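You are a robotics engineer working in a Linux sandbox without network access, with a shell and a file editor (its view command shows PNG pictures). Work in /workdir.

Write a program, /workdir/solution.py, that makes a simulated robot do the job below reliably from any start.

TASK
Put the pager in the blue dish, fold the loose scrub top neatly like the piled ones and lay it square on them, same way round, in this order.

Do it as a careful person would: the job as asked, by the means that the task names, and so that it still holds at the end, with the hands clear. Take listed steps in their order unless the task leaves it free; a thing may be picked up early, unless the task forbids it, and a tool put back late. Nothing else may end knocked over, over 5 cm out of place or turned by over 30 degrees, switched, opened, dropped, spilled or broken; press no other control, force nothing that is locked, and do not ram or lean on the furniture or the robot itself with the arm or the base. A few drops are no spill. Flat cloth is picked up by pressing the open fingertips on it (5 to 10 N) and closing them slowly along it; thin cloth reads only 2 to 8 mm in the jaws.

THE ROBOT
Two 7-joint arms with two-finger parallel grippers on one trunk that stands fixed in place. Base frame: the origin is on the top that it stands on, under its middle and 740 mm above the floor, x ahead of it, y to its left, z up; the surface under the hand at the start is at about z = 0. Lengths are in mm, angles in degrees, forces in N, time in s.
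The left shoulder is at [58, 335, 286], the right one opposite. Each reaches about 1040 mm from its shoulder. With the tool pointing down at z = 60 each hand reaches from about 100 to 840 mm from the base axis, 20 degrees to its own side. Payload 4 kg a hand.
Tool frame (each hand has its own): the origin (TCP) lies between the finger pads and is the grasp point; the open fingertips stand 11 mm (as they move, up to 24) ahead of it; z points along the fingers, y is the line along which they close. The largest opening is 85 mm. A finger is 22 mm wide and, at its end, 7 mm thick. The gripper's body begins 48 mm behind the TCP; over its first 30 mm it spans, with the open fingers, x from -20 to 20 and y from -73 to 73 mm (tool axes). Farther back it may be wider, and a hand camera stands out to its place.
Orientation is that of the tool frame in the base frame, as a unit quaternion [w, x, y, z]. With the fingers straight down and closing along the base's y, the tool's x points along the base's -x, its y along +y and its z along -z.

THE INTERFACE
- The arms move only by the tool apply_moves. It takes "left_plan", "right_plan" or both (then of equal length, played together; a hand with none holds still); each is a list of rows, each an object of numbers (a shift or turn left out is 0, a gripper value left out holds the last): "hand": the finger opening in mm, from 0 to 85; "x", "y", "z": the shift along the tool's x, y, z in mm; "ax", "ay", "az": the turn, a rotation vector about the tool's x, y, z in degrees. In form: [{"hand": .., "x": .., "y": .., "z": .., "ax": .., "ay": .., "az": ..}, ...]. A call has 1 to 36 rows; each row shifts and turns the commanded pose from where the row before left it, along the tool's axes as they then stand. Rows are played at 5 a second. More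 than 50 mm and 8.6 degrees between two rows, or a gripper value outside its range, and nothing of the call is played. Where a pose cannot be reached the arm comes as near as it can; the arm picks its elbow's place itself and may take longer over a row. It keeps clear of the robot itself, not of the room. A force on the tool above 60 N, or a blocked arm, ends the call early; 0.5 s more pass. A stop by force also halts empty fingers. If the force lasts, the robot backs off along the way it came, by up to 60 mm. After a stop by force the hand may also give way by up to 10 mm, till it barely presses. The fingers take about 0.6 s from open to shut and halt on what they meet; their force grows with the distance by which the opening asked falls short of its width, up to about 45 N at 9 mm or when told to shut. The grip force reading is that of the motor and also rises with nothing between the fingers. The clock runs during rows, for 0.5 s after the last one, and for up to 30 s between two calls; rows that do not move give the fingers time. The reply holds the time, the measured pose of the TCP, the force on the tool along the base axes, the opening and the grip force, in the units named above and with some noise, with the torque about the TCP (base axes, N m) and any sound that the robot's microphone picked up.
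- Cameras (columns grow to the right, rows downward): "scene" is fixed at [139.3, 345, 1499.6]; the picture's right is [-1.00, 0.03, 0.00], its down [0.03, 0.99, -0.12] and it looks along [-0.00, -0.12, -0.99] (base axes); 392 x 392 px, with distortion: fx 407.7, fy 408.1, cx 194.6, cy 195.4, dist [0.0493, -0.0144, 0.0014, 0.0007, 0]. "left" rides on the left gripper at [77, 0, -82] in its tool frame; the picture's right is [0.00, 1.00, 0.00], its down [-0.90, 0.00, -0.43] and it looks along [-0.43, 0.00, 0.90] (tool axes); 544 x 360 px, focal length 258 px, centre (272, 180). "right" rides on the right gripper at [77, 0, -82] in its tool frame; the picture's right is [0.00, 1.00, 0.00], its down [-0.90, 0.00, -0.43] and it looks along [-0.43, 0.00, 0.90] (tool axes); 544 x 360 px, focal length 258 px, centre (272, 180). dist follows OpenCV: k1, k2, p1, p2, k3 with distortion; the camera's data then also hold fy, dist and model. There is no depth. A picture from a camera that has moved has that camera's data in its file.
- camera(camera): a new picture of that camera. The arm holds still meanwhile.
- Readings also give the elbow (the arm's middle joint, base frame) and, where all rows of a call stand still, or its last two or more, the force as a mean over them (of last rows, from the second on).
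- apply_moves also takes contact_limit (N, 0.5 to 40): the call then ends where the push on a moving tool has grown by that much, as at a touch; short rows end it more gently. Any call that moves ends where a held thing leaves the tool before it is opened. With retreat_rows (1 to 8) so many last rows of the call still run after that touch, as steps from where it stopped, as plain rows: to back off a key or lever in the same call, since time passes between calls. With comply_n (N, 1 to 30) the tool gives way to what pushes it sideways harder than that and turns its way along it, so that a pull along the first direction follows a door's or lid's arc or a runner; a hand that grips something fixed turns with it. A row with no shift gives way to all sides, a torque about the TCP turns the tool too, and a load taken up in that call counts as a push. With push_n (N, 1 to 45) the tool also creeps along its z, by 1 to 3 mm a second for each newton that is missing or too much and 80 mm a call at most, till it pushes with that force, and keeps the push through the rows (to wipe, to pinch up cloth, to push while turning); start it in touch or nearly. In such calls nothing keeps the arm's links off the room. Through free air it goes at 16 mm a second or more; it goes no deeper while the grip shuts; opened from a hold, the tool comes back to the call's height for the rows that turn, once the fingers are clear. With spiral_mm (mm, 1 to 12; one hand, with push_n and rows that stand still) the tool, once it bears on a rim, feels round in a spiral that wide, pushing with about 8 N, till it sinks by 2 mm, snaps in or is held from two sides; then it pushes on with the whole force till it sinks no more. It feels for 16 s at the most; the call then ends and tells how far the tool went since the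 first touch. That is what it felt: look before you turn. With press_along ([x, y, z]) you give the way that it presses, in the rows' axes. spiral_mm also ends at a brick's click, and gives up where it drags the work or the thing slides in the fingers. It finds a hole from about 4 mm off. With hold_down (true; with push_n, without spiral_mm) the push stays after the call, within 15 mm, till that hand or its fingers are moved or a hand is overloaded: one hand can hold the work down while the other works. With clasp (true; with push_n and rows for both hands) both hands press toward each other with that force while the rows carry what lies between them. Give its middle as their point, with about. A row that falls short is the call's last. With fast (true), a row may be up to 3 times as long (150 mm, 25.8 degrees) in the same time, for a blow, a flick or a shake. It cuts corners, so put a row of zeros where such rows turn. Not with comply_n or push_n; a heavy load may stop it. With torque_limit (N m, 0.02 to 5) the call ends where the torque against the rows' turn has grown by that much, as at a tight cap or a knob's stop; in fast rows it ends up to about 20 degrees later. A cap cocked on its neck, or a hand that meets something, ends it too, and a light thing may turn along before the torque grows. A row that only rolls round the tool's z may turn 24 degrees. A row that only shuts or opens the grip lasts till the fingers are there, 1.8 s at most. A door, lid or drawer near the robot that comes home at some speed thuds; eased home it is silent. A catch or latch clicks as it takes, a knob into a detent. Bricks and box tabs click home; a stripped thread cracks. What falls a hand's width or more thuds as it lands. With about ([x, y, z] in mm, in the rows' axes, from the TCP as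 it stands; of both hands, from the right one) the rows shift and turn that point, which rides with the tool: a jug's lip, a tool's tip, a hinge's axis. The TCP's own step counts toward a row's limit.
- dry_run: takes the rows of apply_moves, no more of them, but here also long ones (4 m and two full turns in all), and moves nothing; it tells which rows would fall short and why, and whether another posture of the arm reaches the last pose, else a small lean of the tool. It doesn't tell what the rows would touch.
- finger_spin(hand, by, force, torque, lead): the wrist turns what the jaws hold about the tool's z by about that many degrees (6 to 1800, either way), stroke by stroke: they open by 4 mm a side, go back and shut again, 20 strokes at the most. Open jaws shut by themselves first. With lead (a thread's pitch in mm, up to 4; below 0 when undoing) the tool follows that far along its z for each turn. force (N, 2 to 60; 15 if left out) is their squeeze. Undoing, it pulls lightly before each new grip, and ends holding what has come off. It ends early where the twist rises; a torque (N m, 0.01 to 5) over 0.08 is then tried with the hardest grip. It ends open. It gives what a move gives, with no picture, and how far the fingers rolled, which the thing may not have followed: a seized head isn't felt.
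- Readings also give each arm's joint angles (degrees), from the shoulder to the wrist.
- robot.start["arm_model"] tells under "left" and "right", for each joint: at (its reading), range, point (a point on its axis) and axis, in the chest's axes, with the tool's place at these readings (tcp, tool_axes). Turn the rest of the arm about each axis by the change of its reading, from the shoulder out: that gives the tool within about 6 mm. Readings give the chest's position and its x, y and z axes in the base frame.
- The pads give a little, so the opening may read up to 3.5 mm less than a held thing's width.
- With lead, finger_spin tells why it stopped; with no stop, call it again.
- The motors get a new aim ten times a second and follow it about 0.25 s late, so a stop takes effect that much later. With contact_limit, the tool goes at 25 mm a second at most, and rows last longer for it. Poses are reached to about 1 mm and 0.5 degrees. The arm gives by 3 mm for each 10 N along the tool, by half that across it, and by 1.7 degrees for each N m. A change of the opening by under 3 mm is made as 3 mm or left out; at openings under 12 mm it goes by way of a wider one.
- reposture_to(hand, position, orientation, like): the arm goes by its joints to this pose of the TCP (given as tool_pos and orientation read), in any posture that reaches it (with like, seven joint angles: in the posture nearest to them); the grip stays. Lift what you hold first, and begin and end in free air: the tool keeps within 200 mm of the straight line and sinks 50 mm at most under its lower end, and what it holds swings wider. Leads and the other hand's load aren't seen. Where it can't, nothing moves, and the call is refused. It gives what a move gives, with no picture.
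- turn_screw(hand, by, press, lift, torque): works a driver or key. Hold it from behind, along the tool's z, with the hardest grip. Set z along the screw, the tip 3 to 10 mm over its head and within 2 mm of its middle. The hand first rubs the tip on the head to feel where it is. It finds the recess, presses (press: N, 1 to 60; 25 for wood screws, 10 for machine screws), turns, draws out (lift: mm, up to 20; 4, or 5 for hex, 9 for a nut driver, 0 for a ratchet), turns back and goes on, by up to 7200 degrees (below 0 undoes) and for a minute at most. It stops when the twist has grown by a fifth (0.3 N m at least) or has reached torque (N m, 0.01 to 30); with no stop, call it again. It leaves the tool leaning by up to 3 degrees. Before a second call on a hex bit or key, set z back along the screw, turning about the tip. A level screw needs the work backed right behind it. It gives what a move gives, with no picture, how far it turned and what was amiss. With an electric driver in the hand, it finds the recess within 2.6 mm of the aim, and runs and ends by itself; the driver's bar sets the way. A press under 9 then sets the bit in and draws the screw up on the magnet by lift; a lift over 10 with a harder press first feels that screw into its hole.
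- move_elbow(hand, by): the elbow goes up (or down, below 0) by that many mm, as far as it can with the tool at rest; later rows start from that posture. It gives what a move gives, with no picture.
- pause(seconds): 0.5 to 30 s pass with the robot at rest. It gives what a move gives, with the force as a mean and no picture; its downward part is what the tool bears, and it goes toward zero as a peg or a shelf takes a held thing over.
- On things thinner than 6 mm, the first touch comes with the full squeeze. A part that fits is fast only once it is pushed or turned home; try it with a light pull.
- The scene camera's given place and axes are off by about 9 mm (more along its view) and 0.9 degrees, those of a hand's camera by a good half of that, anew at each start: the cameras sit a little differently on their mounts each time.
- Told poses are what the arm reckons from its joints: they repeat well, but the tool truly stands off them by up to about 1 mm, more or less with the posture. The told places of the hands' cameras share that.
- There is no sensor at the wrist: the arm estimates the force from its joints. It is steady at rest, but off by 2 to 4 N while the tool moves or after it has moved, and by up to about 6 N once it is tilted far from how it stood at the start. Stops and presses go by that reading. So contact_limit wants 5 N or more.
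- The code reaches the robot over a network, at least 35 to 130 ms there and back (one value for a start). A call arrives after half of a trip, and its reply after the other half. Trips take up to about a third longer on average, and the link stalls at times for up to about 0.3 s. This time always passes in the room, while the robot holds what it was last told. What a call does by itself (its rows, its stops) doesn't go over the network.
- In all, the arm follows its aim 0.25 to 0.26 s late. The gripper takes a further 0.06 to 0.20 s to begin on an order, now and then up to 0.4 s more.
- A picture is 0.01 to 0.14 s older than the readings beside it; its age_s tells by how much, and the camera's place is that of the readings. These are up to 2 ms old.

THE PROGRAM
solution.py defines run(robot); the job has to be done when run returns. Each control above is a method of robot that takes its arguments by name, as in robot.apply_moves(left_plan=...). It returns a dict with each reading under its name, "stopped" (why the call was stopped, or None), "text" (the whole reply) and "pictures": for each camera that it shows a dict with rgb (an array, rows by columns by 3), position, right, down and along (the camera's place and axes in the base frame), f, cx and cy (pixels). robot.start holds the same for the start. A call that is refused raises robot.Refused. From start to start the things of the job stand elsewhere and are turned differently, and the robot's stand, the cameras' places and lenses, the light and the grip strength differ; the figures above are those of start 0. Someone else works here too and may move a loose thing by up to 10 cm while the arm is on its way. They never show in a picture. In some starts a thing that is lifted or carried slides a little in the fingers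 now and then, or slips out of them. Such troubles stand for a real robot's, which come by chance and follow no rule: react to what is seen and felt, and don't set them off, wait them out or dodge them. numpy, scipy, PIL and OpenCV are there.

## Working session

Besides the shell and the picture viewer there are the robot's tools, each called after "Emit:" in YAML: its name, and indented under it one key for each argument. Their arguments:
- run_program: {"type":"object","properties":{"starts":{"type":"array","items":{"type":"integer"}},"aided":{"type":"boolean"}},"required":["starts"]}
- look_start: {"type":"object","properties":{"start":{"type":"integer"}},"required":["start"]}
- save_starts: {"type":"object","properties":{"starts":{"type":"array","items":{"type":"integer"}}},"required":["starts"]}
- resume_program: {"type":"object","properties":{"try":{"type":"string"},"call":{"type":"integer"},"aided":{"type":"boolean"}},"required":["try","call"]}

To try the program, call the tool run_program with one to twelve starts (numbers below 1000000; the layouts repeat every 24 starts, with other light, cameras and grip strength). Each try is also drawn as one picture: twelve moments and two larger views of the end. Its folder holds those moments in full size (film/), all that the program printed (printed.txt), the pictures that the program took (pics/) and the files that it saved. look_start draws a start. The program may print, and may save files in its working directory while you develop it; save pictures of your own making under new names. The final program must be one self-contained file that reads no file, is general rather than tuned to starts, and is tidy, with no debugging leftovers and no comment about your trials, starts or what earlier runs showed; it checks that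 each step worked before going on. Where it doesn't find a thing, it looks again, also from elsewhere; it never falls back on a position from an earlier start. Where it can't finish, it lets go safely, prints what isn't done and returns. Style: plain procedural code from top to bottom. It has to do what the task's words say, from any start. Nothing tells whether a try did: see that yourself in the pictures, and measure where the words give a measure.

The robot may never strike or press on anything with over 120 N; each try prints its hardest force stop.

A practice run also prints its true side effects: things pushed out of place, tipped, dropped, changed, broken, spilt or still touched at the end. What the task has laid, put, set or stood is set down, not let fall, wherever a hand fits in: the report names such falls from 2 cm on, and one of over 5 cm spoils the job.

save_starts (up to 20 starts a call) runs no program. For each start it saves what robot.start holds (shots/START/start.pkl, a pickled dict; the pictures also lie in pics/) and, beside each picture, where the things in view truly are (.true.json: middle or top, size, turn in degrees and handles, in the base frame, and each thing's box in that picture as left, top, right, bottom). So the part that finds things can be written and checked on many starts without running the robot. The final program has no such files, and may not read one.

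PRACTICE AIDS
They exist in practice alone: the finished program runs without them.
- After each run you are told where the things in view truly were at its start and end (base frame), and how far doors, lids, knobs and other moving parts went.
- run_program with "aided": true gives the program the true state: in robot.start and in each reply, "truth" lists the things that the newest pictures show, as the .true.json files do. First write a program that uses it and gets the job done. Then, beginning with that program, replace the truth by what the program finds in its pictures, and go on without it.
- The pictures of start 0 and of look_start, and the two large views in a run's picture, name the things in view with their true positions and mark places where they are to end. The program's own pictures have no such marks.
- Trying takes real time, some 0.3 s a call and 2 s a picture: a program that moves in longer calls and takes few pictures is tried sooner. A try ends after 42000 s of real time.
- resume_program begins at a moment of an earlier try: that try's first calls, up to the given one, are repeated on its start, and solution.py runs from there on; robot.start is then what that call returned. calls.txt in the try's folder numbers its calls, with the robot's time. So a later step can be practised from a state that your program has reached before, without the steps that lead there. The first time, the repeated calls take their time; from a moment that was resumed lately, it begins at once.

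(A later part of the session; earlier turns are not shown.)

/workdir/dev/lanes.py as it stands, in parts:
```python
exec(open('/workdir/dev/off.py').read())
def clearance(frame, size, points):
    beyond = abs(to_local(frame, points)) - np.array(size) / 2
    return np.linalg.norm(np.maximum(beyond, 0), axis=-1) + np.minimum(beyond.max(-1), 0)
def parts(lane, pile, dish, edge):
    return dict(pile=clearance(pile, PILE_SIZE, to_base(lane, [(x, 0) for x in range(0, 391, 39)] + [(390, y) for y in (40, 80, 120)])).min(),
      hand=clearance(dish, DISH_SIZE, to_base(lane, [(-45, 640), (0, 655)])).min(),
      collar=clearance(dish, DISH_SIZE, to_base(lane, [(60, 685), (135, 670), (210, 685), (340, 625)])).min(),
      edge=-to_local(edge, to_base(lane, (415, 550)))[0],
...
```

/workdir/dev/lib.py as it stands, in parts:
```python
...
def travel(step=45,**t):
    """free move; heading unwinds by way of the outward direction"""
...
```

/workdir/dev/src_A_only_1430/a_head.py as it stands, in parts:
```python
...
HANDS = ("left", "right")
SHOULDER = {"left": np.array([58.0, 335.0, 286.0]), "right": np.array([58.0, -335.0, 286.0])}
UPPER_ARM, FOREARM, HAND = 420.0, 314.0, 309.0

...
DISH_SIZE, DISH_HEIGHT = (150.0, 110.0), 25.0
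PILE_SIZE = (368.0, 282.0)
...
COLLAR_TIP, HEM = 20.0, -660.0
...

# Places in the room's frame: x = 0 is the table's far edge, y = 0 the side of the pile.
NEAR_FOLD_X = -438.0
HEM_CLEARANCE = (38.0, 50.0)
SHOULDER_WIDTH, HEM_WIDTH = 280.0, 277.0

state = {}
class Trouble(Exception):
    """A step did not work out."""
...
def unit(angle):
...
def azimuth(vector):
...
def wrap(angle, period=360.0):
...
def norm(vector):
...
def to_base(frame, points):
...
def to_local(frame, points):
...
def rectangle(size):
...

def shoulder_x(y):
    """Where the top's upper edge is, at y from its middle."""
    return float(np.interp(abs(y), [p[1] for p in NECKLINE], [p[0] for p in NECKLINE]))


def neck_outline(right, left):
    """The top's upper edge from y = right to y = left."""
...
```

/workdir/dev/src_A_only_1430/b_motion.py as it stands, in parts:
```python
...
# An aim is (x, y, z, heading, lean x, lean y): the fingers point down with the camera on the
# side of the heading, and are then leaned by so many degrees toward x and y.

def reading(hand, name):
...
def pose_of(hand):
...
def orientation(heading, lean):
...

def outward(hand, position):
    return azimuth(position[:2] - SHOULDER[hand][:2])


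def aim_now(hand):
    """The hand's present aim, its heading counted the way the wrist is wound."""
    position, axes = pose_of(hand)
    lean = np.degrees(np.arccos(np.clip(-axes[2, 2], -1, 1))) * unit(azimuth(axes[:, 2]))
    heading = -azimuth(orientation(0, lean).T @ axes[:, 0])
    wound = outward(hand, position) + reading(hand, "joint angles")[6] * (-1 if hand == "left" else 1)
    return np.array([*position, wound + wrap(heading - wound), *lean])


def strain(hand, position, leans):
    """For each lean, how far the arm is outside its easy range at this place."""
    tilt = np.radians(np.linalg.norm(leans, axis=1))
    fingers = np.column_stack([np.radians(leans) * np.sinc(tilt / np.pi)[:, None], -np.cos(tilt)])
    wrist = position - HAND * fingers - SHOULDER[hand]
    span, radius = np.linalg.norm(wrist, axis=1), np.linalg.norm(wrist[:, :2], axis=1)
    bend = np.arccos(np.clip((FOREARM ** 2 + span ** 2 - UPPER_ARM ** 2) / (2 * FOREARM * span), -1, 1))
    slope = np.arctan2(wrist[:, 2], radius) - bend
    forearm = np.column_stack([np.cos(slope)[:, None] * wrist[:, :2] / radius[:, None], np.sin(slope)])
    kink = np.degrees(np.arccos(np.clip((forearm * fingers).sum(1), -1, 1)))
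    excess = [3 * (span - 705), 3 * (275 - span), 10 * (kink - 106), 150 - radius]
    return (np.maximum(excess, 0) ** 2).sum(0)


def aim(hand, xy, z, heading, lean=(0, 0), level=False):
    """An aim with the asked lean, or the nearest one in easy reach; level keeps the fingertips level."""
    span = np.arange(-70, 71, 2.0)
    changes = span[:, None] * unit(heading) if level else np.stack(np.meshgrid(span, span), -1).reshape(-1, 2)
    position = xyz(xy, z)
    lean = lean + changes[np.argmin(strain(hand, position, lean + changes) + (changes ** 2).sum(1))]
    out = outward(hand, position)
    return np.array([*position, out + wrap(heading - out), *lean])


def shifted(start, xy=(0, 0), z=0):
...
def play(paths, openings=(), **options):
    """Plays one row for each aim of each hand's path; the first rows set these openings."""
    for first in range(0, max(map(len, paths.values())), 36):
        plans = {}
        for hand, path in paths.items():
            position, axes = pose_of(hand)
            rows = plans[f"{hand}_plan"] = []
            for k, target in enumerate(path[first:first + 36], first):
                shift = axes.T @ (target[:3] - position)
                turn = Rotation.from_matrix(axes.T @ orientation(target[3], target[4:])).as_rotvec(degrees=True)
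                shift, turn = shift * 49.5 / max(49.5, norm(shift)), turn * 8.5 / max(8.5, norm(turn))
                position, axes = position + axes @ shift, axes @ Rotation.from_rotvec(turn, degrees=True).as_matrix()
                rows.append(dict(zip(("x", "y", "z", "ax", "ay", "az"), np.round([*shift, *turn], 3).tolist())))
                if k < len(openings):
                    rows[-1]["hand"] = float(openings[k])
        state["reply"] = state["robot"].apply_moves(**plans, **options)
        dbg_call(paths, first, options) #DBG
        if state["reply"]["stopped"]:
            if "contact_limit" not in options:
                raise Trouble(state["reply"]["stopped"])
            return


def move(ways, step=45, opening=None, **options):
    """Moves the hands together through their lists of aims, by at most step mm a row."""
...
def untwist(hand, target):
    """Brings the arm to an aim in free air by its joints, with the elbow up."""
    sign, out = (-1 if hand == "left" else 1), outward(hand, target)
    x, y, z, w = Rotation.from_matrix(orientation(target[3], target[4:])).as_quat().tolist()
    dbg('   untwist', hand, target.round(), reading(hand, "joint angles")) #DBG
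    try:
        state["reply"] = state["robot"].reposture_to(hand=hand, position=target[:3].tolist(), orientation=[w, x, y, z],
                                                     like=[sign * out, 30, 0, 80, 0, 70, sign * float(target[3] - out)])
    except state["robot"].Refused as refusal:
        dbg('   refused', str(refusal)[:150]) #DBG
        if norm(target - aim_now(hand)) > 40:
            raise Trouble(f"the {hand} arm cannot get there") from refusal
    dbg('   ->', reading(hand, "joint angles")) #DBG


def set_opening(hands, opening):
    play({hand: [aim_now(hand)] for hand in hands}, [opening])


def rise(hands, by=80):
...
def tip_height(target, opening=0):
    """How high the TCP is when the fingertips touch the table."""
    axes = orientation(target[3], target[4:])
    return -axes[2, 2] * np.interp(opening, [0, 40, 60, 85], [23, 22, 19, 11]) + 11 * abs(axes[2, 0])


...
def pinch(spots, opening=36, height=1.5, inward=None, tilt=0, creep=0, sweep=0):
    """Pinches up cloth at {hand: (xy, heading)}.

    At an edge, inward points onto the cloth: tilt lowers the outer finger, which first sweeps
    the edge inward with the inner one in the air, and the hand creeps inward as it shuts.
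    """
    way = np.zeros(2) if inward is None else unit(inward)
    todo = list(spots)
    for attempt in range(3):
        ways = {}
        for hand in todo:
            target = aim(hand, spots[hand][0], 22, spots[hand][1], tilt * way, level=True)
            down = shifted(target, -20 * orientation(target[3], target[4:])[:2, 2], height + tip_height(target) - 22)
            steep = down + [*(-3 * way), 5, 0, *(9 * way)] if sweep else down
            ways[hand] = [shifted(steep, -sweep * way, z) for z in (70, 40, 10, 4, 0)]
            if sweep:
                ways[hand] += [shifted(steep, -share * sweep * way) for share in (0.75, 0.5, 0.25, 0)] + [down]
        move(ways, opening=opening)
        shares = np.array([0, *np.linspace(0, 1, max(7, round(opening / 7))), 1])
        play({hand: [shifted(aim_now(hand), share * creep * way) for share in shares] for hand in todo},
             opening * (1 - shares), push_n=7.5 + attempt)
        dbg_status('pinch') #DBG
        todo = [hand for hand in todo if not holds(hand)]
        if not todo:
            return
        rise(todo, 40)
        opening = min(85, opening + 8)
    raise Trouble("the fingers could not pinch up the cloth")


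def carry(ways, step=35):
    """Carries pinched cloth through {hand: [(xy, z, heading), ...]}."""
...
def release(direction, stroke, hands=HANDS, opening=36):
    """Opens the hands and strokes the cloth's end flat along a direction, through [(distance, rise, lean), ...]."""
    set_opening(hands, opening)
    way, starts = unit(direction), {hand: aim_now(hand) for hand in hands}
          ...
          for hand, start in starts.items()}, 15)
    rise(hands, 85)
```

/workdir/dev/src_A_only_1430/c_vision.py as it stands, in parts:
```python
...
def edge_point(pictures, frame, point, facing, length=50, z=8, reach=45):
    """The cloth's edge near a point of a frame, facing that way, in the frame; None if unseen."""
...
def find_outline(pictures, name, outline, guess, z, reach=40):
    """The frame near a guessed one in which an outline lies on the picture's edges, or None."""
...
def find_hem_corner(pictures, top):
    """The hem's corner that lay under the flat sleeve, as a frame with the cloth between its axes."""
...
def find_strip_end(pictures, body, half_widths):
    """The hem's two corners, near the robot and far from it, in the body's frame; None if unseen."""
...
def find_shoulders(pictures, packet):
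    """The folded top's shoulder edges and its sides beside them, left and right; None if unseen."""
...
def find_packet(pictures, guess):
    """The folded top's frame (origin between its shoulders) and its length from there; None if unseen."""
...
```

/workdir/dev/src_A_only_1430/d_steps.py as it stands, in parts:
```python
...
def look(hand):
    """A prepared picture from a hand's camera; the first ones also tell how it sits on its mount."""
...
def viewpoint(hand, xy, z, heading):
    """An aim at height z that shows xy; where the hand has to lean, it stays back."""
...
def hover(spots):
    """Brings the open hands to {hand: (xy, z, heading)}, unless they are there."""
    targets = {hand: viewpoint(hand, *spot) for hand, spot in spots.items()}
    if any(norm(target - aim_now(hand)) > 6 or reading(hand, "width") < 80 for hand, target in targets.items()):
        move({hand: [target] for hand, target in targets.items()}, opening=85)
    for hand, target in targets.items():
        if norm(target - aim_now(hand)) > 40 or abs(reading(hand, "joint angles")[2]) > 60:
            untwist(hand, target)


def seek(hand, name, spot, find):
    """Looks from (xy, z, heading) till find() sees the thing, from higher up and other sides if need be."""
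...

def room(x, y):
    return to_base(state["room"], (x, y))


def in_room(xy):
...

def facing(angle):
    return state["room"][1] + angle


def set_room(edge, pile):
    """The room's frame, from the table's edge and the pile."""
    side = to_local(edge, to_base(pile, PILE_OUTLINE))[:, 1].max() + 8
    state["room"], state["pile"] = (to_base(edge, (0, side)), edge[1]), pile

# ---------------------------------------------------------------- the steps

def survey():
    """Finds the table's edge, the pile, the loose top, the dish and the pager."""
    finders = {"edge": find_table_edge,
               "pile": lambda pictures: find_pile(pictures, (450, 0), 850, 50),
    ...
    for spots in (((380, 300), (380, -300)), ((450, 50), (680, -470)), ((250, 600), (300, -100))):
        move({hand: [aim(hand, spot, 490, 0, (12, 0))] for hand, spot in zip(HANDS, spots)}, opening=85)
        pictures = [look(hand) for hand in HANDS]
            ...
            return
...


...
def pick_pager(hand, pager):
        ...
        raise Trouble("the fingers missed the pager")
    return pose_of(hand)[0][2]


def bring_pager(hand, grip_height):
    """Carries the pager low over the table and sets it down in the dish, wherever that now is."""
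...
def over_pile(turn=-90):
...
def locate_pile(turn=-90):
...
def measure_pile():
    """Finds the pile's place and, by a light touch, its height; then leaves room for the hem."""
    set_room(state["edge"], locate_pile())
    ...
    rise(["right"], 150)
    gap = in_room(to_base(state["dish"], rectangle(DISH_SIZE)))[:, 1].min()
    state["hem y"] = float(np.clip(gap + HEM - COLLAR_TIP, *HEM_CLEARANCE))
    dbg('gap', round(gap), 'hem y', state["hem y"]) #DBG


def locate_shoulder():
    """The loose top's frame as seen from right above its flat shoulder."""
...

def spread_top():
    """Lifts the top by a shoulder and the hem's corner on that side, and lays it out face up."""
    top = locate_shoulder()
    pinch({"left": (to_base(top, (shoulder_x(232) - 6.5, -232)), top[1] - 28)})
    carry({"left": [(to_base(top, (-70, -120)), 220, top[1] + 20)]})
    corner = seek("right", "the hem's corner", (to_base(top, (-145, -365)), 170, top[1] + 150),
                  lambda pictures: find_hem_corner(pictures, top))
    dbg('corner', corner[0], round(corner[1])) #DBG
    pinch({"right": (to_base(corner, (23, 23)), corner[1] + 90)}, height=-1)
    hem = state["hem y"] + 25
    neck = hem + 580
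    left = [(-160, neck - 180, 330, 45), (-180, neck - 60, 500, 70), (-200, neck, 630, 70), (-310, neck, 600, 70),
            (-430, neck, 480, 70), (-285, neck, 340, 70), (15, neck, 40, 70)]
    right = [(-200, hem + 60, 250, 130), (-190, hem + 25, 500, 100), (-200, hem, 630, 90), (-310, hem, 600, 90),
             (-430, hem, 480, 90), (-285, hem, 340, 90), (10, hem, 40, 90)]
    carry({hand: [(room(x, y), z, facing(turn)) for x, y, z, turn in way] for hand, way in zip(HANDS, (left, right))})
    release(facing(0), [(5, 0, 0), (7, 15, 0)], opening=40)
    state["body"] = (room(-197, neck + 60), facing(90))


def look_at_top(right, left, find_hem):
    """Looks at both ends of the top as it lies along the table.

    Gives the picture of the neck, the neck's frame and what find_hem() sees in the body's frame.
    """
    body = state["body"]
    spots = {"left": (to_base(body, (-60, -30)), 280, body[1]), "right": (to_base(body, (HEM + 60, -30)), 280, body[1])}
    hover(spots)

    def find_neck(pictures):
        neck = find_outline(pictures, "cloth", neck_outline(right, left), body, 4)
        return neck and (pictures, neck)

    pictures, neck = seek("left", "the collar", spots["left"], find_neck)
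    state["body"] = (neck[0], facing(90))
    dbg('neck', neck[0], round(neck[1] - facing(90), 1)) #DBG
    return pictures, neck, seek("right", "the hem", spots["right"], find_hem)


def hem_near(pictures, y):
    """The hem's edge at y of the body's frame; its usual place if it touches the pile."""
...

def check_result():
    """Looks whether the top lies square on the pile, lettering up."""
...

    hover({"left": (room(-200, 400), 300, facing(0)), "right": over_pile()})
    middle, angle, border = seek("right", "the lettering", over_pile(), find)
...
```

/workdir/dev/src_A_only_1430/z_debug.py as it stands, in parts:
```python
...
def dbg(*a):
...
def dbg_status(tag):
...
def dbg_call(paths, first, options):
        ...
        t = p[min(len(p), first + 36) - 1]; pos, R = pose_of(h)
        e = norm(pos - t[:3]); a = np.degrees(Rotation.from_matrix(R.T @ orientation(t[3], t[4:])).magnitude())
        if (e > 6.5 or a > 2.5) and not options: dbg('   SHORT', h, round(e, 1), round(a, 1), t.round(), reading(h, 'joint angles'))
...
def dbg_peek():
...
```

```bash
cd /workdir && cat dev/planB.py; cat dev/fk.py; cat dev/both.sh; cat dev/endstat.py; cat dev/x_hem2.py | head -60
```

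```text
exec(open('/workdir/dev/off.py').read())
ims=[]
for s in map(int,sys.argv[1:]):
    T=truth(s); e=(456*unit(44.6),44.6); p=T['folded teal scrub top49']; k=[k for k in p if 'turn' in k or 'yaw' in k][0]
    set_room(e,(np.array(p['centre'][:2]),p[k]+90))
    q=raw(f'/workdir/shots/{s}/pics/000_scene.png'); res=1.8
    X,Y=np.meshgrid(np.arange(150,-1000,-res),np.arange(1100,-420,-res),indexing='ij')
    c=to_base(state['room'],np.stack([X,Y],-1)); P=np.concatenate([c,np.zeros(X.shape+(1,))],-1)-q['position']
    cam=np.stack([P@q['right'],P@q['down'],P@q['along']],-1).reshape(-1,3)
    px=cv2.projectPoints(cam,np.zeros(3),np.zeros(3),np.array([[q['f'],0,q['cx']],[0,q.get('fy',q['f']),q['cy']],[0,0,1]]),np.array(q['dist']))[0].reshape(X.shape+(2,)).astype('f4')
    im=cv2.remap(q['rgb'],px[...,0],px[...,1],cv2.INTER_CUBIC)[...,::-1].copy(); f=lambda x,y:(int((1100-y)/res),int((150-x)/res))
    for x in range(0,-1000,-200): cv2.line(im,f(x,1100),f(x,-420),(0,0,255),1); cv2.putText(im,str(x),f(x,1095),0,.4,(0,0,255))
    for y in range(-400,1100,200): cv2.line(im,f(150,y),f(-1000,y),(0,0,255),1); cv2.putText(im,str(y),f(120,y),0,.4,(0,255,255))
    for b in (SHOULDER['left'][:2],SHOULDER['right'][:2],np.zeros(2)): cv2.circle(im,f(*in_room(b)),4,(0,255,255),-1)
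    ims.append(im)
cv2.imwrite('/workdir/dev/t.png',np.hstack(ims))
import pickle,numpy as np
from scipy.spatial.transform import Rotation as Rot
AM=pickle.load(open('/workdir/shots/0/start.pkl','rb'))['arm_model']
def fk(hand,q):
    m=AM[hand]; P=np.array(m['point']+[m['tcp']],float); A=np.array(m['axis'],float)
    for i in range(7):
        R=Rot.from_rotvec(A[i]/np.linalg.norm(A[i])*np.radians(q[i]-m['at'][i])).as_matrix()
        P[i+1:]=(P[i+1:]-P[i])@R.T+P[i]; A[i+1:]=A[i+1:]@R.T
    return P+[0,0,285.9]
#!/bin/bash
# both.sh RUN.. : packet, end view and peeks of each run -> dev/t.png
cd /workdir; i=0
for R in "$@"; do
L=$(ls runs/$R | grep "look.*_8_l" | head -1 | cut -c5-8)
RES=1.0 python3 dev/packview.py $R:$L >/dev/null 2>&1 && cp dev/t.png dev/a$i.png || python3 -c "import cv2,numpy as np; cv2.imwrite('dev/a$i.png',np.zeros((425,340,3),'u1'))"
RES=1.0 python3 dev/endview.py $R >/dev/null 2>&1 && cp dev/t.png dev/b$i.png || python3 -c "import cv2,numpy as np; cv2.imwrite('dev/b$i.png',np.zeros((460,370,3),'u1'))"
python3 dev/tile.py dev/c$i.png 2 0.62 runs/$R/peek*_8_*.png >/dev/null 2>&1 || python3 -c "import cv2,numpy as np; cv2.imwrite('dev/c$i.png',np.zeros((446,674,3),'u1'))"
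i=$((i+1)); done
python3 -c "
import cv2,numpy as np
rows=[]
for i in range($i):
    ims=[cv2.imread(f'dev/{k}{i}.png') for k in 'abc']
    rows.append(np.hstack([cv2.copyMakeBorder(m[:460],0,max(0,460-m.shape[0]),0,0,0) for m in ims]))
w=max(r.shape[1] for r in rows)
cv2.imwrite('dev/t.png',np.vstack([cv2.copyMakeBorder(r,0,0,0,w-r.shape[1],0) for r in rows]))"
"""endstat.py RUN.. : edges of the laid top in the pile's frame, and the packet's before"""
exec(open('/workdir/dev/off.py').read())
def dbg(*a): pass
for run in sys.argv[1:]:
    try:
        st=pickle.load(open(f'/workdir/runs/{run}/state9.pk','rb')); pile=st['pile']
        p=lookpic(sorted(glob.glob(f'/workdir/runs/{run}/look*_9_*.pkl'))[-1]); z=st['pile height']+14
    except Exception as e: print(run,'-'); continue
    e=lambda fr,pt,fa,z,pic: (lambda r: np.full(2,np.nan) if r is None else r)(edge_point([pic],fr,np.array(pt,float),fa,30,z))
    sides=[[e(pile,(x,s*141),s*90,z,p)[1] for x in (-140,0,110)] for s in (1,-1)]
    fold=[e(pile,(-184,y),180,z,p)[0] for y in (105,0,-105)]; sh=[e(pile,(154,y),0,z-6,p)[0] for y in (115,0,-115)]
    mid=np.mean(sides,0); w=lettering([p],pile[0],200,z+8)
    out=f'{run:13s} mid y {mid.round()} turn {np.degrees((mid[2]-mid[0])/250):4.1f} W {(np.array(sides[0])-sides[1]).round()} fold {np.round(fold)} neck {np.round(sh)} text {wrap(w[1]-pile[1]-90,180) if w else 0:4.1f}'
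    fs=sorted(glob.glob(f'/workdir/runs/{run}/look*_8_l.pkl'))
    if fs and os.path.exists(f'/workdir/runs/{run}/state8.pk'):
        q=lookpic(fs[0]); r=find_packet([q],pickle.load(open(f'/workdir/runs/{run}/state8.pk','rb'))['packet'])
        if r: out+=f' | packet fold {np.round([e(r[0],(-r[1],y),180,12,q)[0] for y in (-105,0,105)])} sh {np.round([e(r[0],(0,y),0,4,q)[0] for y in (-115,115)])}'
    print(out)

def run(robot):
    state.update(pickle.load(open('/workdir/runs/039_start92/state7.pk', 'rb')))
    state["robot"] = Spy(robot); state["reply"] = robot.pause(seconds=0.5); D['step'] = 6
    u = unit(88.18)
    ends = {"left": np.array([447., 147]), "right": np.array([190., 152])}
    way = [(-105, 190), (-48, 90), (-20, 36), (0, 18)]
    carry({h: [(ends[h] + (x + 15) * u, 24 + z, -1.8) for x, z in way] for h in HANDS})
    release(88.18, [(0, -3, 0), (55, -3, 0), (57, 15, 0)])
    look("left")
    for index in (7, 8, 9):
        dbg_step(index, 0)
        try: STEPS[index][1]()
        except Trouble as t: print(t); return
```

```bash
cd /workdir && cat dev/off.py; python3 dev/planB.py 3 15; python3 dev/lanes.py
```

```text
"""offline helpers: load saved pictures through the program's own vision"""
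import sys,json,glob,pickle,numpy as np,cv2,os
np.set_printoptions(precision=1,suppress=True,linewidth=200)
for f in sorted(glob.glob('/workdir/src/[a-z]_*.py')): exec(compile(open(f).read(),f,'exec'))
TC=np.array([[0,1,0],[-.9026,0,-.4305],[-.4305,0,.9026]]).T
def raw(f):
    if f.endswith('.pkl'): return pickle.load(open(f,'rb'))
    p={k:(np.array(v) if isinstance(v,list) else v) for k,v in json.load(open(f[:-4]+'.json')).items()}
    p['rgb']=cv2.imread(f)[:,:,::-1].copy(); return p
def cam_axes(p): return np.stack([p['right'],p['down'],p['along']],1)
def mount(start,hand):
    p=start['pictures'][hand]; q=start[hand+'_orientation']; R=Rotation.from_quat([*q[1:],q[0]]).as_matrix()
    return R.T@(p['position']-np.array(start[hand+'_tool_pos'])),R.T@cam_axes(p)
def tool_of(p,m=(np.array([77,0,-82.]),TC)):
    R=cam_axes(p)@np.linalg.inv(m[1]); return p['position']-R@m[0],R
SURVEYS=[192,29,30,32,34,36,38,46,75,39,40,43]
def survey_pics(s,fix=True):
    out=[]
    for n in ('004_left','005_right'):
        p=raw(f'/workdir/runs/021_start{s}/pics/{n}.png'); pose=tool_of(p); p0=raw(f'/workdir/runs/021_start{s}/pics/000{n[3:]}.png'); e=mount_error(p0,tool_of(p0),85.2); e2=mount_error(p,pose,85.2)
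        q=prepare(p,pose,85.2,e if fix else np.zeros(4)); q['e']=e; q['e2']=e2; q['pose']=pose; out.append(q)
    return out
def truth(s):
    D={}
    for f in glob.glob(f'/workdir/shots/{s%24}/pics/*.true.json'):
        T=json.load(open(f)); T=T if isinstance(T,list) else T.get('things',T)
        for t in T: D[t['name']+(str(int(t['centre'][2])) if t['name'].startswith('folded') else '')]=t
    return D
def dbg(*a): print(*map(fmt,a))
def lookpic(f):
    p,pose,w,E=pickle.load(open(f,'rb')); return prepare(p,pose,w,np.median(E,0) if E else np.zeros(4))
0 A 16 [ 165. -108.] 0 {'pile': 46, 'hand': 23, 'collar': -13, 'edge': 24, 'base': 107} ('old', [166.0, -109.0], [45, 23, -11, 23, 108])
1 A 0 [ 165. -136.] 0 {'pile': 47, 'hand': 66, 'collar': 24, 'edge': 24, 'base': 107} ('old', [166.0, -126.0], [57, 56, 14, 23, 108])
2 A 9 [ 167. -116.] 1 {'pile': 46, 'hand': 56, 'collar': -7, 'edge': 32, 'base': 101} ('old', [166.0, -116.0], [45, 46, -17, 23, 108])
3 B 331 [ 117. -553.] -6 {'pile': 43, 'hand': 28, 'collar': 96, 'edge': 74, 'base': 81} 
4 A 0 [ 165. -104.] 0 {'pile': 46, 'hand': 166, 'collar': 3, 'edge': 24, 'base': 107} ('old', [166.0, -105.0], [45, 165, 5, 23, 108])
5 A 0 [ 165. -136.] 0 {'pile': 45, 'hand': 172, 'collar': 42, 'edge': 24, 'base': 107} ('old', [166.0, -126.0], [55, 165, 33, 23, 108])
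6 A 0 [ 165. -136.] 0 {'pile': 44, 'hand': 15, 'collar': 19, 'edge': 24, 'base': 107} ('old', [166.0, -135.0], [46, 14, 18, 23, 108])
9 A 0 [ 165. -132.] 0 {'pile': 46, 'hand': 55, 'collar': 34, 'edge': 24, 'base': 107} ('old', [166.0, -120.0], [58, 43, 22, 23, 108])
12 A 0 [ 165. -132.] 0 {'pile': 47, 'hand': 39, 'collar': 20, 'edge': 24, 'base': 107} ('old', [166.0, -122.0], [57, 29, 10, 23, 108])
13 A 13 [ 165. -128.] 0 {'pile': 43, 'hand': 123, 'collar': -10, 'edge': 24, 'base': 107} ('old', [166.0, -127.0], [44, 122, -11, 23, 108])
15 B 1332 [  84. -574.] -8 {'pile': 36, 'hand': 38, 'collar': 95, 'edge': 112, 'base': 59} 
16 B 497 [ 114. -533.] -6 {'pile': 40, 'hand': 20, 'collar': 93, 'edge': 62, 'base': 76} 
17 A 0 [165. -92.] 0 {'pile': 47, 'hand': 154, 'collar': 14, 'edge': 24, 'base': 107} ('old', [166.0, -82.0], [57, 151, 4, 23, 108])
18 A 7 [ 165. -132.] 0 {'pile': 46, 'hand': 76, 'collar': -8, 'edge': 24, 'base': 107} ('old', [166.0, -133.0], [45, 77, -8, 23, 108])
19 B 136 [ 143. -492.] -2 {'pile': 41, 'hand': 13, 'collar': 92, 'edge': 16, 'base': 90} 
21 A 0 [165. -88.] 0 {'pile': 47, 'hand': 200, 'collar': 30, 'edge': 24, 'base': 107} ('old', [166.0, -89.0], [46, 199, 30, 23, 108])
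22 A 0 [ 165. -116.] 0 {'pile': 44, 'hand': 174, 'collar': 0, 'edge': 24, 'base': 107} ('old', [166.0, -115.0], [45, 172, -1, 23, 108])
23 A 0 [ 165. -112.] 0 {'pile': 46, 'hand': 101, 'collar': 42, 'edge': 24, 'base': 107} ('old', [166.0, -101.0], [56, 90, 34, 23, 108])
```

View /workdir/dev/t.png

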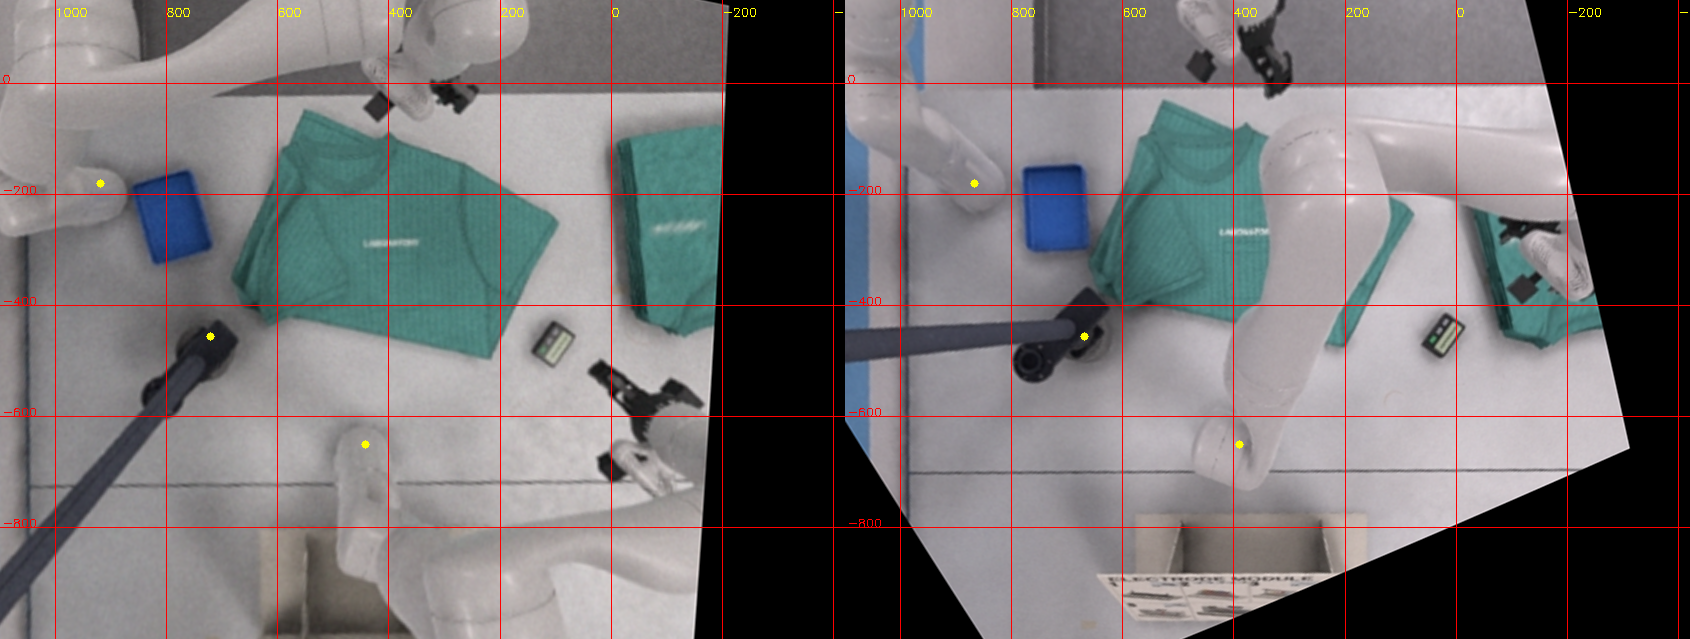

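```bash
cd /workdir && python3 - <<'EOF'
import re
def sub(path, old, new, count=1):
    s=open(path).read(); assert s.count(old)>=1, (path, old); 
    if count==1: assert s.count(old)==1, (path, old, s.count(old))
    open(path,'w').write(s.replace(old,new))
H='src/a_head.py'; M='src/b_motion.py'; S='src/d_steps.py'
sub(H,'UPPER_ARM, FOREARM, HAND = 420.0, 314.0, 309.0','UPPER_ARM, FOREARM, HAND, TIPS = 420.0, 314.0, 309.0, 20.0')
sub(H,'''
# Places in the room's frame: x = 0 is the table's far edge, y = 0 the side of the pile.
NEAR_FOLD_X = -438.0
HEM_CLEARANCE = (38.0, 50.0)
SHOULDER_WIDTH''','''SHOULDER_WIDTH''')
sub(H,'''def shoulder_x(y):''','''def clearance(frame, size, points):
    """How far points lie outside a rectangle about a frame's origin; negative inside it."""
    beyond = abs(to_local(frame, points)) - np.array(size) / 2
    return np.linalg.norm(np.maximum(beyond, 0), axis=-1) + np.minimum(beyond.max(-1), 0)


def shoulder_x(y):''')
sub(M,'''# side of the heading, and are then leaned by so many degrees toward x and y.''','''# side of the heading, and are then leaned about their tips by so many degrees toward x and y.''')
sub(M,'''def outward(hand, position):''','''def tip_swing(axes):
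    """How far a lean about the TCP carries the fingertips."""
    return TIPS * (axes[:, 2] + (0, 0, 1))


def pose_at(target):
    axes = orientation(target[3], target[4:])
    return target[:3] - tip_swing(axes), axes


def outward(hand, position):''')
sub(M,'''    return np.array([*position, wound + wrap(heading - wound), *lean])''','''    return np.array([*(position + tip_swing(axes)), wound + wrap(heading - wound), *lean])''')
sub(M,'''    wrist = position - HAND * fingers - SHOULDER[hand]''','''    wrist = position - (0, 0, TIPS) - (HAND + TIPS) * fingers - SHOULDER[hand]''')
sub(M,'np.arange(-70, 71, 2.0)','np.arange(-76, 77, 2.0)')
sub(M,'''                shift = axes.T @ (target[:3] - position)
                turn = Rotation.from_matrix(axes.T @ orientation(target[3], target[4:])).as_rotvec(degrees=True)
''','''                goal, goal_axes = pose_at(target)
                shift = axes.T @ (goal - position)
                turn = Rotation.from_matrix(axes.T @ goal_axes).as_rotvec(degrees=True)
''')
sub(M,'''    x, y, z, w = Rotation.from_matrix(orientation(target[3], target[4:])).as_quat().tolist()
''','''    position, axes = pose_at(target)
    x, y, z, w = Rotation.from_matrix(axes).as_quat().tolist()
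    like = [sign * out, 30, 0, 80, 0, 70, sign * float(target[3] - out)]
''')
sub(M,'''        state["reply"] = state["robot"].reposture_to(hand=hand, position=target[:3].tolist(), orientation=[w, x, y, z],
                                                     like=[sign * out, 30, 0, 80, 0, 70, sign * float(target[3] - out)])
''','''        state["reply"] = state["robot"].reposture_to(hand=hand, position=position.tolist(), orientation=[w, x, y, z],
                                                     like=like)
''')
sub(M,'''def set_opening(hands, opening):''','''def travel(targets):
    """Brings the open hands through free air to {hand: aim}, unless they are there."""
    if any(norm(target - aim_now(hand)) > 6 or reading(hand, "width") < 80 for hand, target in targets.items()):
        move({hand: [target] for hand, target in targets.items()}, opening=85)
    for hand, target in targets.items():
        if norm(target - aim_now(hand)) > 40 or abs(reading(hand, "joint angles")[2]) > 60:
            untwist(hand, target)


def set_opening(hands, opening):''')
sub(M,'''    """How high the TCP is when the fingertips touch the table."""
    axes = orientation(target[3], target[4:])
    return -axes[2, 2] * np.interp(opening, [0, 40, 60, 85], [23, 22, 19, 11]) + 11 * abs(axes[2, 0])''','''    """How high an aim is when the fingertips touch the table."""
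    axes = orientation(target[3], target[4:])
    return TIPS - axes[2, 2] * (np.interp(opening, [0, 40, 60, 85], [23, 22, 19, 11]) - TIPS) + 11 * abs(axes[2, 0])''')
sub(M,'''    """Pinches up cloth at {hand: (xy, heading)}.
''','''    """Pinches up cloth at {hand: (xy, heading, lean toward the heading)}.
''')
sub(M,'''            target = aim(hand, spots[hand][0], 22, spots[hand][1], tilt * way, level=True)
            down = shifted(target, -20 * orientation(target[3], target[4:])[:2, 2], height + tip_height(target) - 22)
            steep = down + [*(-3 * way), 5, 0, *(9 * way)] if sweep else down
''','''            xy, heading, lean = spots[hand]
            target = aim(hand, xy, 22, heading, tilt * way + lean * unit(heading), level=True)
            down = shifted(target, z=height + tip_height(target) - 22)
            steep = down + [0, 0, 6, 0, *(9 * way)] if sweep else down
''')
sub(M,'''    rise(hands, 85)''','''    rise(hands, 85)


def unpinch(direction, opening, creep):
    """Plays a pinch backward, so that the ridge between the fingers sinks flat along a direction."""
    shares = np.linspace(0.15, 1, 9)
    play({hand: [shifted(aim_now(hand), share * creep * unit(direction)) for share in shares] for hand in HANDS},
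         opening * shares)
    dbg_peek() #DBG
    rise(HANDS, 85)''')
sub('src/z_debug.py',"e = norm(pos - t[:3])","e = norm(pos - pose_at(t)[0])")

sub(S,'''    """Brings the open hands to {hand: (xy, z, heading)}, unless they are there."""
    targets = {hand: viewpoint(hand, *spot) for hand, spot in spots.items()}
    if any(norm(target - aim_now(hand)) > 6 or reading(hand, "width") < 80 for hand, target in targets.items()):
        move({hand: [target] for hand, target in targets.items()}, opening=85)
    for hand, target in targets.items():
        if norm(target - aim_now(hand)) > 40 or abs(reading(hand, "joint angles")[2]) > 60:
            untwist(hand, target)
''','''    """Brings the open hands to where they show {hand: (xy, z, heading)}."""
    travel({hand: viewpoint(hand, *spot) for hand, spot in spots.items()})
''')
sub(S,'''        move({hand: [aim(hand, spot, 490, 0, (12, 0))] for hand, spot in zip(HANDS, spots)}, opening=85)''',
'''        travel({hand: aim(hand, spot, 490, 0, (12, 0)) for hand, spot in zip(HANDS, spots)})''')
sub(S,'''    return pose_of(hand)[0][2]


def bring''','''    return aim_now(hand)[2]


def bring''')
sub(S,'''def room(x, y):''','''# ---------------------------------------------------------------- places
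# In the room's frame x = 0 is the table's far edge and y = 0 the side of the pile.
# The top is folded in a lane along the robot's front: x = 0 is its near fold, y = 0 its hem.

def room(x, y):''')
sub(S,'''def facing(angle):
    return state["room"][1] + angle


def set_room(edge, pile):
    """The room's frame, from the table's edge and the pile."""
''','''def lane(x, y):
    return to_base(state["lane"], (x, y))


def facing(angle):
    return state["lane"][1] + angle


def off_pile(points):
    return clearance(state["pile"], PILE_SIZE, points)


def set_room(edge, pile):
''')
sub(S,'''

# ---------------------------------------------------------------- the steps
''','''

def set_lane():
    """Lays the lane clear of the pile, the dish, the arms' feet and the table's edge.

    Its side is 1 if it lies to the robot's left, where both hands reach the hem, and -1 if it
    lies to the right, where both reach the shoulders.
    """
    origins = np.stack(np.meshgrid(np.arange(80, 190, 3.0), np.arange(-640, 0, 3.0)), -1).reshape(-1, 1, 2)
    cloth = [(x, y) for x in range(0, 391, 39) for y in (0, 40, 80, 120, 250, 400, 550)]
    choices = []
    for angle in range(-8, 9):
        frames = (origins, angle)
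        pile = off_pile(to_base(frames, cloth)).min(1)
        hand, collar = (clearance(state["dish"], DISH_SIZE, to_base(frames, points)).min(1) for points in
                        ([(-45, 640), (0, 655)], [(60, 685), (135, 670), (210, 685), (340, 625)]))
        sleeve = -in_room(to_base(frames, (415, 550)))[:, 0, 0]
        feet = -to_local(frames, [SHOULDER[name][:2] for name in HANDS])[..., 0].max(1)
        wishes = ((pile, 44, 4), (pile, 56, 0.1), (hand, 12, 2), (collar, 0, 0.1), (sleeve, 22, 1), (feet, 100, 0.5))
        cost = sum(weight * np.maximum(least - gap, 0) ** 2 for gap, least, weight in wishes)
        cost = cost + 4 * angle ** 2 + 0.1 * (origins[:, 0] @ unit(angle) - 167) ** 2
        choices.append((cost.min(), angle, origins[cost.argmin(), 0]))
    _, angle, origin = min(choices)
    state["lane"] = (origin, float(angle))
    state["side"] = 1 if lane(0, -HEM / 2)[1] > 0 else -1


# ---------------------------------------------------------------- the steps
''')
sub(S,'''height; then leaves room for the hem."""''','''height."""''')
sub(S,'''    gap = in_room(to_base(state["dish"], rectangle(DISH_SIZE)))[:, 1].min()
    state["hem y"] = float(np.clip(gap + HEM - COLLAR_TIP, *HEM_CLEARANCE))
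    dbg('gap', round(gap), 'hem y', state["hem y"]) #DBG
''','')
s=open(S).read()
a=s.index('def spread_top():'); b=s.index('def check_result():')
s=s[:a]+'''def spread_top():
    """Lifts the top by a shoulder and the hem's corner on that side, and lays it out in the lane, face up."""
    set_lane()
    dbg('lane', state["lane"], state["side"]) #DBG
    top, flip = locate_shoulder(), 90 * (state["side"] - 1)
    pinch({"left": (to_base(top, (shoulder_x(232) - 6.5, -232)), top[1] - 28, 0)})
    carry({"left": [(to_base(top, (-70, -120)), 220, top[1] + 20)]})
    corner = seek("right", "the hem's corner", (to_base(top, (-145, -365)), 170, top[1] + 150 + flip),
                  lambda pictures: find_hem_corner(pictures, top))
    dbg('corner', corner[0], round(corner[1])) #DBG
    pinch({"right": (to_base(corner, (23, 23)), corner[1] + 90 + flip, 0)}, height=-1)
    near = 115 + max(to_local(state["lane"], SHOULDER[hand][:2])[0] for hand in HANDS)
    far = 453
    while far > 350 and (off_pile(lane(far - 5, 25)) < 40 or in_room(lane(far, 605))[0] > 20):
        far -= 5
    dbg('near', near, 'far', far) #DBG
    way = [(238, 630), (near + 120, 600), (near, far - near + 35), (far - 300, 340), (far, 40)]
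    left = [(278, 425, 330, 45), (258, 545, 500, 70)] + [(x, 605, z, 70) for x, z in way]
    right = [(238, 85, 250, 130), (248, 50, 500, 100)] + [(min(x, far - 5), 25, z, 90) for x, z in way]
    carry({"left": [(lane(x, y), z, facing(turn)) for x, y, z, turn in left],
           "right": [(lane(x, y), z, facing(turn + flip)) for x, y, z, turn in right]})
    release(facing(0), [(5, 0, 0), (7, 15, 0)], opening=40)
    state["body"] = (lane(far - 212, 665), facing(90))


def look_at_top(right, left, find_hem):
    """Looks at both ends of the top as it lies in the lane.

    Gives the picture of the neck, the neck's frame and what find_hem() sees in the body's frame.
    """
    body, heading = state["body"], facing(90 * state["side"])
    spots = {hand: (to_base(body, (x, -30)), 280, heading) for hand, x in zip(HANDS, (-60, HEM + 60))}
    hover(spots)

    def find_neck(pictures):
        neck = find_outline(pictures, "cloth", neck_outline(right, left), body, 4)
        return neck and (pictures, neck)

    pictures, neck = seek("left", "the collar", spots["left"], find_neck)
    state["body"] = (neck[0], facing(90))
    dbg('neck', neck[0], round(neck[1] - facing(90), 1)) #DBG
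    return pictures, neck, seek("right", "the hem", spots["right"], find_hem)


def hem_near(pictures, y):
    """The hem's edge at y of the body's frame; its usual place if it touches the pile."""
    hem = edge_point(pictures, state["body"], (HEM, y), 180, z=3)
    return np.array([HEM, y]) if hem is None and off_pile(to_base(state["body"], (HEM, y))) < 33 else hem


def table_width(frame, point):
    """How far the table reaches from a point of a frame, straight across the lane."""
    return -in_room(to_base(frame, point))[0] / unit(facing(0) - state["room"][1])[0]


def turn_over():
    """Lifts the top by its far fold line and lays it face down toward the robot, that side folded in."""
    _, neck, hem = look_at_top(-150, 130, lambda pictures: hem_near(pictures, -164))
    spots = to_base(neck, (shoulder_x(155) - 18, -155)), to_base(state["body"], hem + (22, 0))
    dbg('hem', hem, 'spots', spots) #DBG
    heading = facing(90 * state["side"])
    pinch({hand: (spot, heading, 0) for hand, spot in zip(HANDS, spots)})
    past_edge = table_width(state["lane"], (0, 450)) < 460
    hang = [(488, 520), (488, 400)] if past_edge else [(560, 540), (470, 450)]
    way = [(to_local(state["lane"], spots[0])[0] - 28, 100), (338, 540), *hang, (288, 300), (70, 110), (0, 33)]
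    carry({hand: [(lane(x, y), z, heading) for x, z in way] for hand, y in zip(HANDS, (631, 25))})
    release(facing(180), [(20, 0, 0), (22, 15, 0)])
    state["body"] = (lane(135, 666), facing(90))


def fold_far_side():
    """Folds the far side in by its sleeve and the hem's corner."""
    pictures, _, (near, far) = look_at_top(-250, 60, lambda shown: find_strip_end(shown, state["body"], (125, 255)))
    body, heading = state["body"], facing(90 * state["side"])
    reach = min(table_width(body, (-120, 0)) - 20, 300)
    sleeve = edge_point(pictures, body, (shoulder_x(reach - 15), 15 - reach), 0, 20, 3)
    fold = edge_point(pictures, body, (-100, 138), 90)
    if sleeve is None or fold is None:
        raise Trouble("the top does not lie flat")
    half = np.clip(SHOULDER_WIDTH - fold[1] + 4, 134, 148)
    spots = {"left": np.array([sleeve[0] - 36, -reach]), "right": far + (22, 22)}
    travels = {"left": 2 * (reach - half - 27), "right": 2 * (near[1] - far[1] - 22 - HEM_WIDTH - 22)}
    dbg('near', near, 'far', far, 'fold', fold, 'sleeve', sleeve, 'reach', reach, 'travels', travels) #DBG
    pinch({hand: (to_base(body, spot), heading, 0) for hand, spot in spots.items()}, height=0)
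    ways = {}
    for hand, spot in spots.items():
        radius = (travels[hand] - 18) / 2
        arc = [(18 + radius * (1 - c), 29 + 0.9 * radius * s) for c, s in map(unit, range(30, 180, 30))]
        ways[hand] = [(to_base(body, spot + (0, y)), z, heading) for y, z in arc + [(travels[hand], 36)]]
    carry(ways, 25)
    release(facing(180), [(31, 0, 0), (33, 15, 0)])


def look_at_strip():
    """Checks the top as folded lengthwise. Gives the picture of its neck, its hem's corners and its chest's middle."""
    halves = (SHOULDER_WIDTH / 2,) * 2
    pictures, _, corners = look_at_top(-110, 110, lambda pictures: find_strip_end(pictures, state["body"], halves))
    sides = [edge_point(pictures, state["body"], (-150, side * halves[0]), side * 90, 160) for side in (1, -1)]
    dbg('strip', corners, sides, [edge_point(pictures, state["body"], (x, -141), -90, 8) for x in (-40, -70, -100, -130)]) #DBG
    if any(side is None for side in sides) or corners[0][1] - corners[1][1] > HEM_WIDTH + 45:
        raise Trouble("the sides did not stay folded")
    return pictures, corners, (sides[0] + sides[1]) / 2


def bite_corners(left, right, toward):
    """Bites two corners of the strip, given in the body's frame. Gives the frame of that end, x along the strip."""
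    spots = dict(zip(HANDS, to_base(state["body"], [left, right])))
    middle = (spots["left"] + spots["right"]) / 2
    end = (middle, azimuth(to_base(state["body"], toward) - middle))
    heading = end[1] - 90 * state["side"]
    hover({hand: (spot, 200, heading) for hand, spot in spots.items()})
    pinch({hand: (spot, heading, 0) for hand, spot in spots.items()}, 42, 3, end[1], 4)
    state["bites"] = {hand: to_local(end, spot) for hand, spot in spots.items()}
    dbg_peek() #DBG
    return end


def carry_end(*legs):
    """Carries the bitten end along legs of (frame, [(x, z, slope of the cloth), ...]); a slanting end stays so."""
    carry({hand: [(to_base(frame, (x - inset * unit(slope)[0], 0.99 * y)), 24 + z - inset * unit(slope)[1],
                   frame[1] - 90 * state["side"]) for frame, way in legs for x, z, slope in way]
           for hand, (inset, y) in state["bites"].items()})


def lay_end_down(frame, z):
    """Brings the bitten end down low and taut to a frame's origin, at height z, and strokes it flat."""
    carry_end((frame, [(-105, 190, 45), (-48, 90, 25), (-20, z + 18, 10), (0, z, 0)]))
    release(frame[1], [(0, -3, 0), (55, -3, 0), (57, 15, 0)])


def fold_hem_over():
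    """Draws the strip toward the pile by its hem, and folds the hem over to the shoulders: face down."""
    _, (near, far), chest = look_at_strip()
    hem = bite_corners(far + (15, 6), near + (15, -6), chest)
    carry_end((hem, [(27, 80, 130), (57, 200, 110), (-23, 260, 130), (-133, 260, 140), (22, 280, 90), (110, 265, 60)]))
    guess = (to_base(hem, (402 - COLLAR_TIP, 0)), hem[1])
    pictures = [look(hand) for hand in HANDS]
    neck = ((find_outline(pictures, "cloth", neck_outline(-125, 125), guess, 4) or guess)[0], hem[1])
    sides = [edge_point(pictures, neck, (-110, side * SHOULDER_WIDTH / 2), side * 90, 100) for side in (1, -1)]
    chest = to_base(neck, (-110, 0) if any(side is None for side in sides) else (sides[0] + sides[1]) / 2)
    chest = (chest, azimuth(chest - hem[0]))
    dbg('mid-arc', neck[0], sides, 'axis', hem[1], chest[1]) #DBG
    lay_end_down(chest, 18)
    state["packet"] = (to_base(chest, (110 + COLLAR_TIP - PILE_SIZE[0] / 2, 0)), chest[1])


def fold_shoulders_over():
    """Draws the strip beside the pile by its shoulders, and folds them over the hem: face up."""
    pictures, corners, _ = look_at_strip()
    shoulders = find_shoulders(pictures, state["body"])
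    dbg('shoulders', shoulders) #DBG
    if shoulders is None:
        raise Trouble("could not find the strip's shoulders")
    neck = bite_corners(shoulders[0] + (-25, -6), shoulders[1] + (-25, 6), np.mean(corners, 0))
    guess = (room(-350, 255), state["room"][1] + 192)
    carry_end((neck, [(27, 80, 130), (57, 200, 110)]),
              (guess, [(-340, 260, 130), (-500, 260, 140), (-345, 280, 90), (-257, 265, 60)]))
    pictures, half = [look(hand) for hand in HANDS], HEM_WIDTH / 2
    hem = find_outline(pictures, "cloth", [(-200, -half), (0, -half), (0, half), (-200, half)], guess, 6, 90) or guess
    dbg('mid-arc', in_room(hem[0]), hem[1] - state["room"][1]) #DBG
    carry_end((hem, [(-200, 255, 55)]))
    lay_end_down((to_base(hem, (28, 0)), hem[1]), 14)
    state["packet"] = (to_base(hem, (85 - PILE_SIZE[0] / 2, 0)), hem[1])


def fold_across():
    if state["side"] > 0:
        fold_hem_over()
    else:
        fold_shoulders_over()


def press_and_slide(ways, z, push):
    """Presses the open fingertips lightly on the cloth at height z and slides it along {hand: [(xy, heading), ...]}."""
    paths = {}
    for hand, way in ways.items():
        aims = [aim(hand, xy, z + 19, heading, level=True) for xy, heading in way]
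        paths[hand] = [shifted(target, z=tip_height(target, 60) - 19) for target in aims]
    move({hand: [shifted(path[0], z=75)] for hand, path in paths.items()}, opening=60)
    move({hand: [shifted(path[0], z=10), path[0]] for hand, path in paths.items()}, 25)
    play({hand: path[:1] * 3 + path for hand, path in paths.items()}, push_n=push)
    dbg_status('slid') #DBG
    rise(ways)


def turn_packet():
    """Slides a face-down packet round so that both hands reach its collar."""
    if state["side"] < 0:
        return
    (start, angle), end = state["packet"], (room(-275, 238), state["room"][1] + 24)
    frames = [(start + (end[0] - start) * share, angle + (end[1] - angle) * share) for share in np.linspace(0, 1, 11)]
    press_and_slide({"left": [(to_base(frame, (85, 0)), frame[1]) for frame in frames],
                     "right": [(to_base(frame, (-130, 0)), frame[1]) for frame in frames]}, 17, 4)
    state["packet"] = (end[0], end[1] + 12)


def lay_on_pile():
    """Takes the packet by its shoulders and lays it on the pile, fold first; a face-down one turns over on the way."""
    guess, side = state["packet"], state["side"]
    spot = (guess[0], 440, guess[1] - 90 * side)
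    hover({"left": spot, "right": over_pile(90)})
    views = [locate_pile(turn) for turn in (90, -90)]
    pile = ((views[0][0] + views[1][0]) / 2, views[0][1] + wrap(views[1][1] - views[0][1]) / 2)
    packet, length = seek("left", "the folded top", spot, lambda pictures: find_packet(pictures, guess))
    heading = packet[1] - 90 * side
    hover({hand: (to_base(packet, (-35, y * side)), 140, heading) for hand, y in zip(HANDS, (150, -55))})
    shoulders = find_shoulders([look(hand) for hand in HANDS], packet)
    dbg('packet', packet, 'length', length, 'near', shoulders) #DBG
    if shoulders is None:
        raise Trouble("could not find the folded top's shoulders")
    packet, half = (to_base(packet, shoulders.mean(0)), packet[1]), (shoulders[0, 1] - shoulders[1, 1]) / 2 - 42
    grips = {"left": (half, 0 if side > 0 else 25), "right": (-half, 0)}
    opening, creep, hem = 85, 36, 2 * length - 640
    inside = float(np.clip(hem + 35 - opening, 5, 30))
    dbg('inside', inside) #DBG
    pinch({hand: (to_base(packet, (-inside - opening / 2, y * side)), heading, lean) for hand, (y, lean) in grips.items()},
          opening, -2, packet[1] + 180, 10, creep, inside + 8)
    dbg_peek() #DBG
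    hang = length - inside - opening

    def ways(frame, way):
        return {hand: [(to_base(frame, (x, y)), 24 + z, frame[1] - 90, 2 * lean * unit(frame[1] - 90)) for x, z in way]
                for hand, (y, lean) in grips.items()}

    held = (to_base(packet, (-inside - opening / 2 - creep, 0)), heading + 90)
    carry(ways(held, [(x * side, z) for x, z in ((-10, 60), (-50, 190), (-110, 310), (-130, 400))]))
    fold = (to_base(pile, (3 - length / 2, 0)), pile[1] + 180)
    between = ((to_base(held, (-130 * side, 0)) + fold[0]) / 2, held[1] + wrap(fold[1] - held[1]) / 2)
    carry(ways(between, [(0, 430)]))
    way = (30, hang + 70), (30, hang + 25), (20, hang - 10), (-25, hang - 55), (-120, hang - 130), (70 - hang, 90), (-hang, 25)
    carry(ways(fold, [(x, z + state["pile height"]) for x, z in way]), 30)
    dbg_peek() #DBG
    if side > 0:
        release(pile[1], [(44, 0, 12), (88 + inside, -4, 24), (123 + inside, -12, 24)])
    else:
        unpinch(pile[1], opening, creep + inside)
    state["pile"] = pile


'''+s[b:]
s=s.replace('hover({"left": (room(-200, 400), 300, facing(0)), "right": over_pile()})','hover({"left": (room(-200, 400), 300, facing(0)), "right": over_pile()})')
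open(S,'w').write(s)
EOF
dev/build.sh && python3 dev/mock.py 2>&1 | tail -30; cat /tmp/mock/log.txt | tail -5; rm /tmp/mock/log.txt
```

```text
1220 solution.pycat: /tmp/mock/log.txt: No such file or directory
rm: cannot remove '/tmp/mock/log.txt': No such file or directory
```

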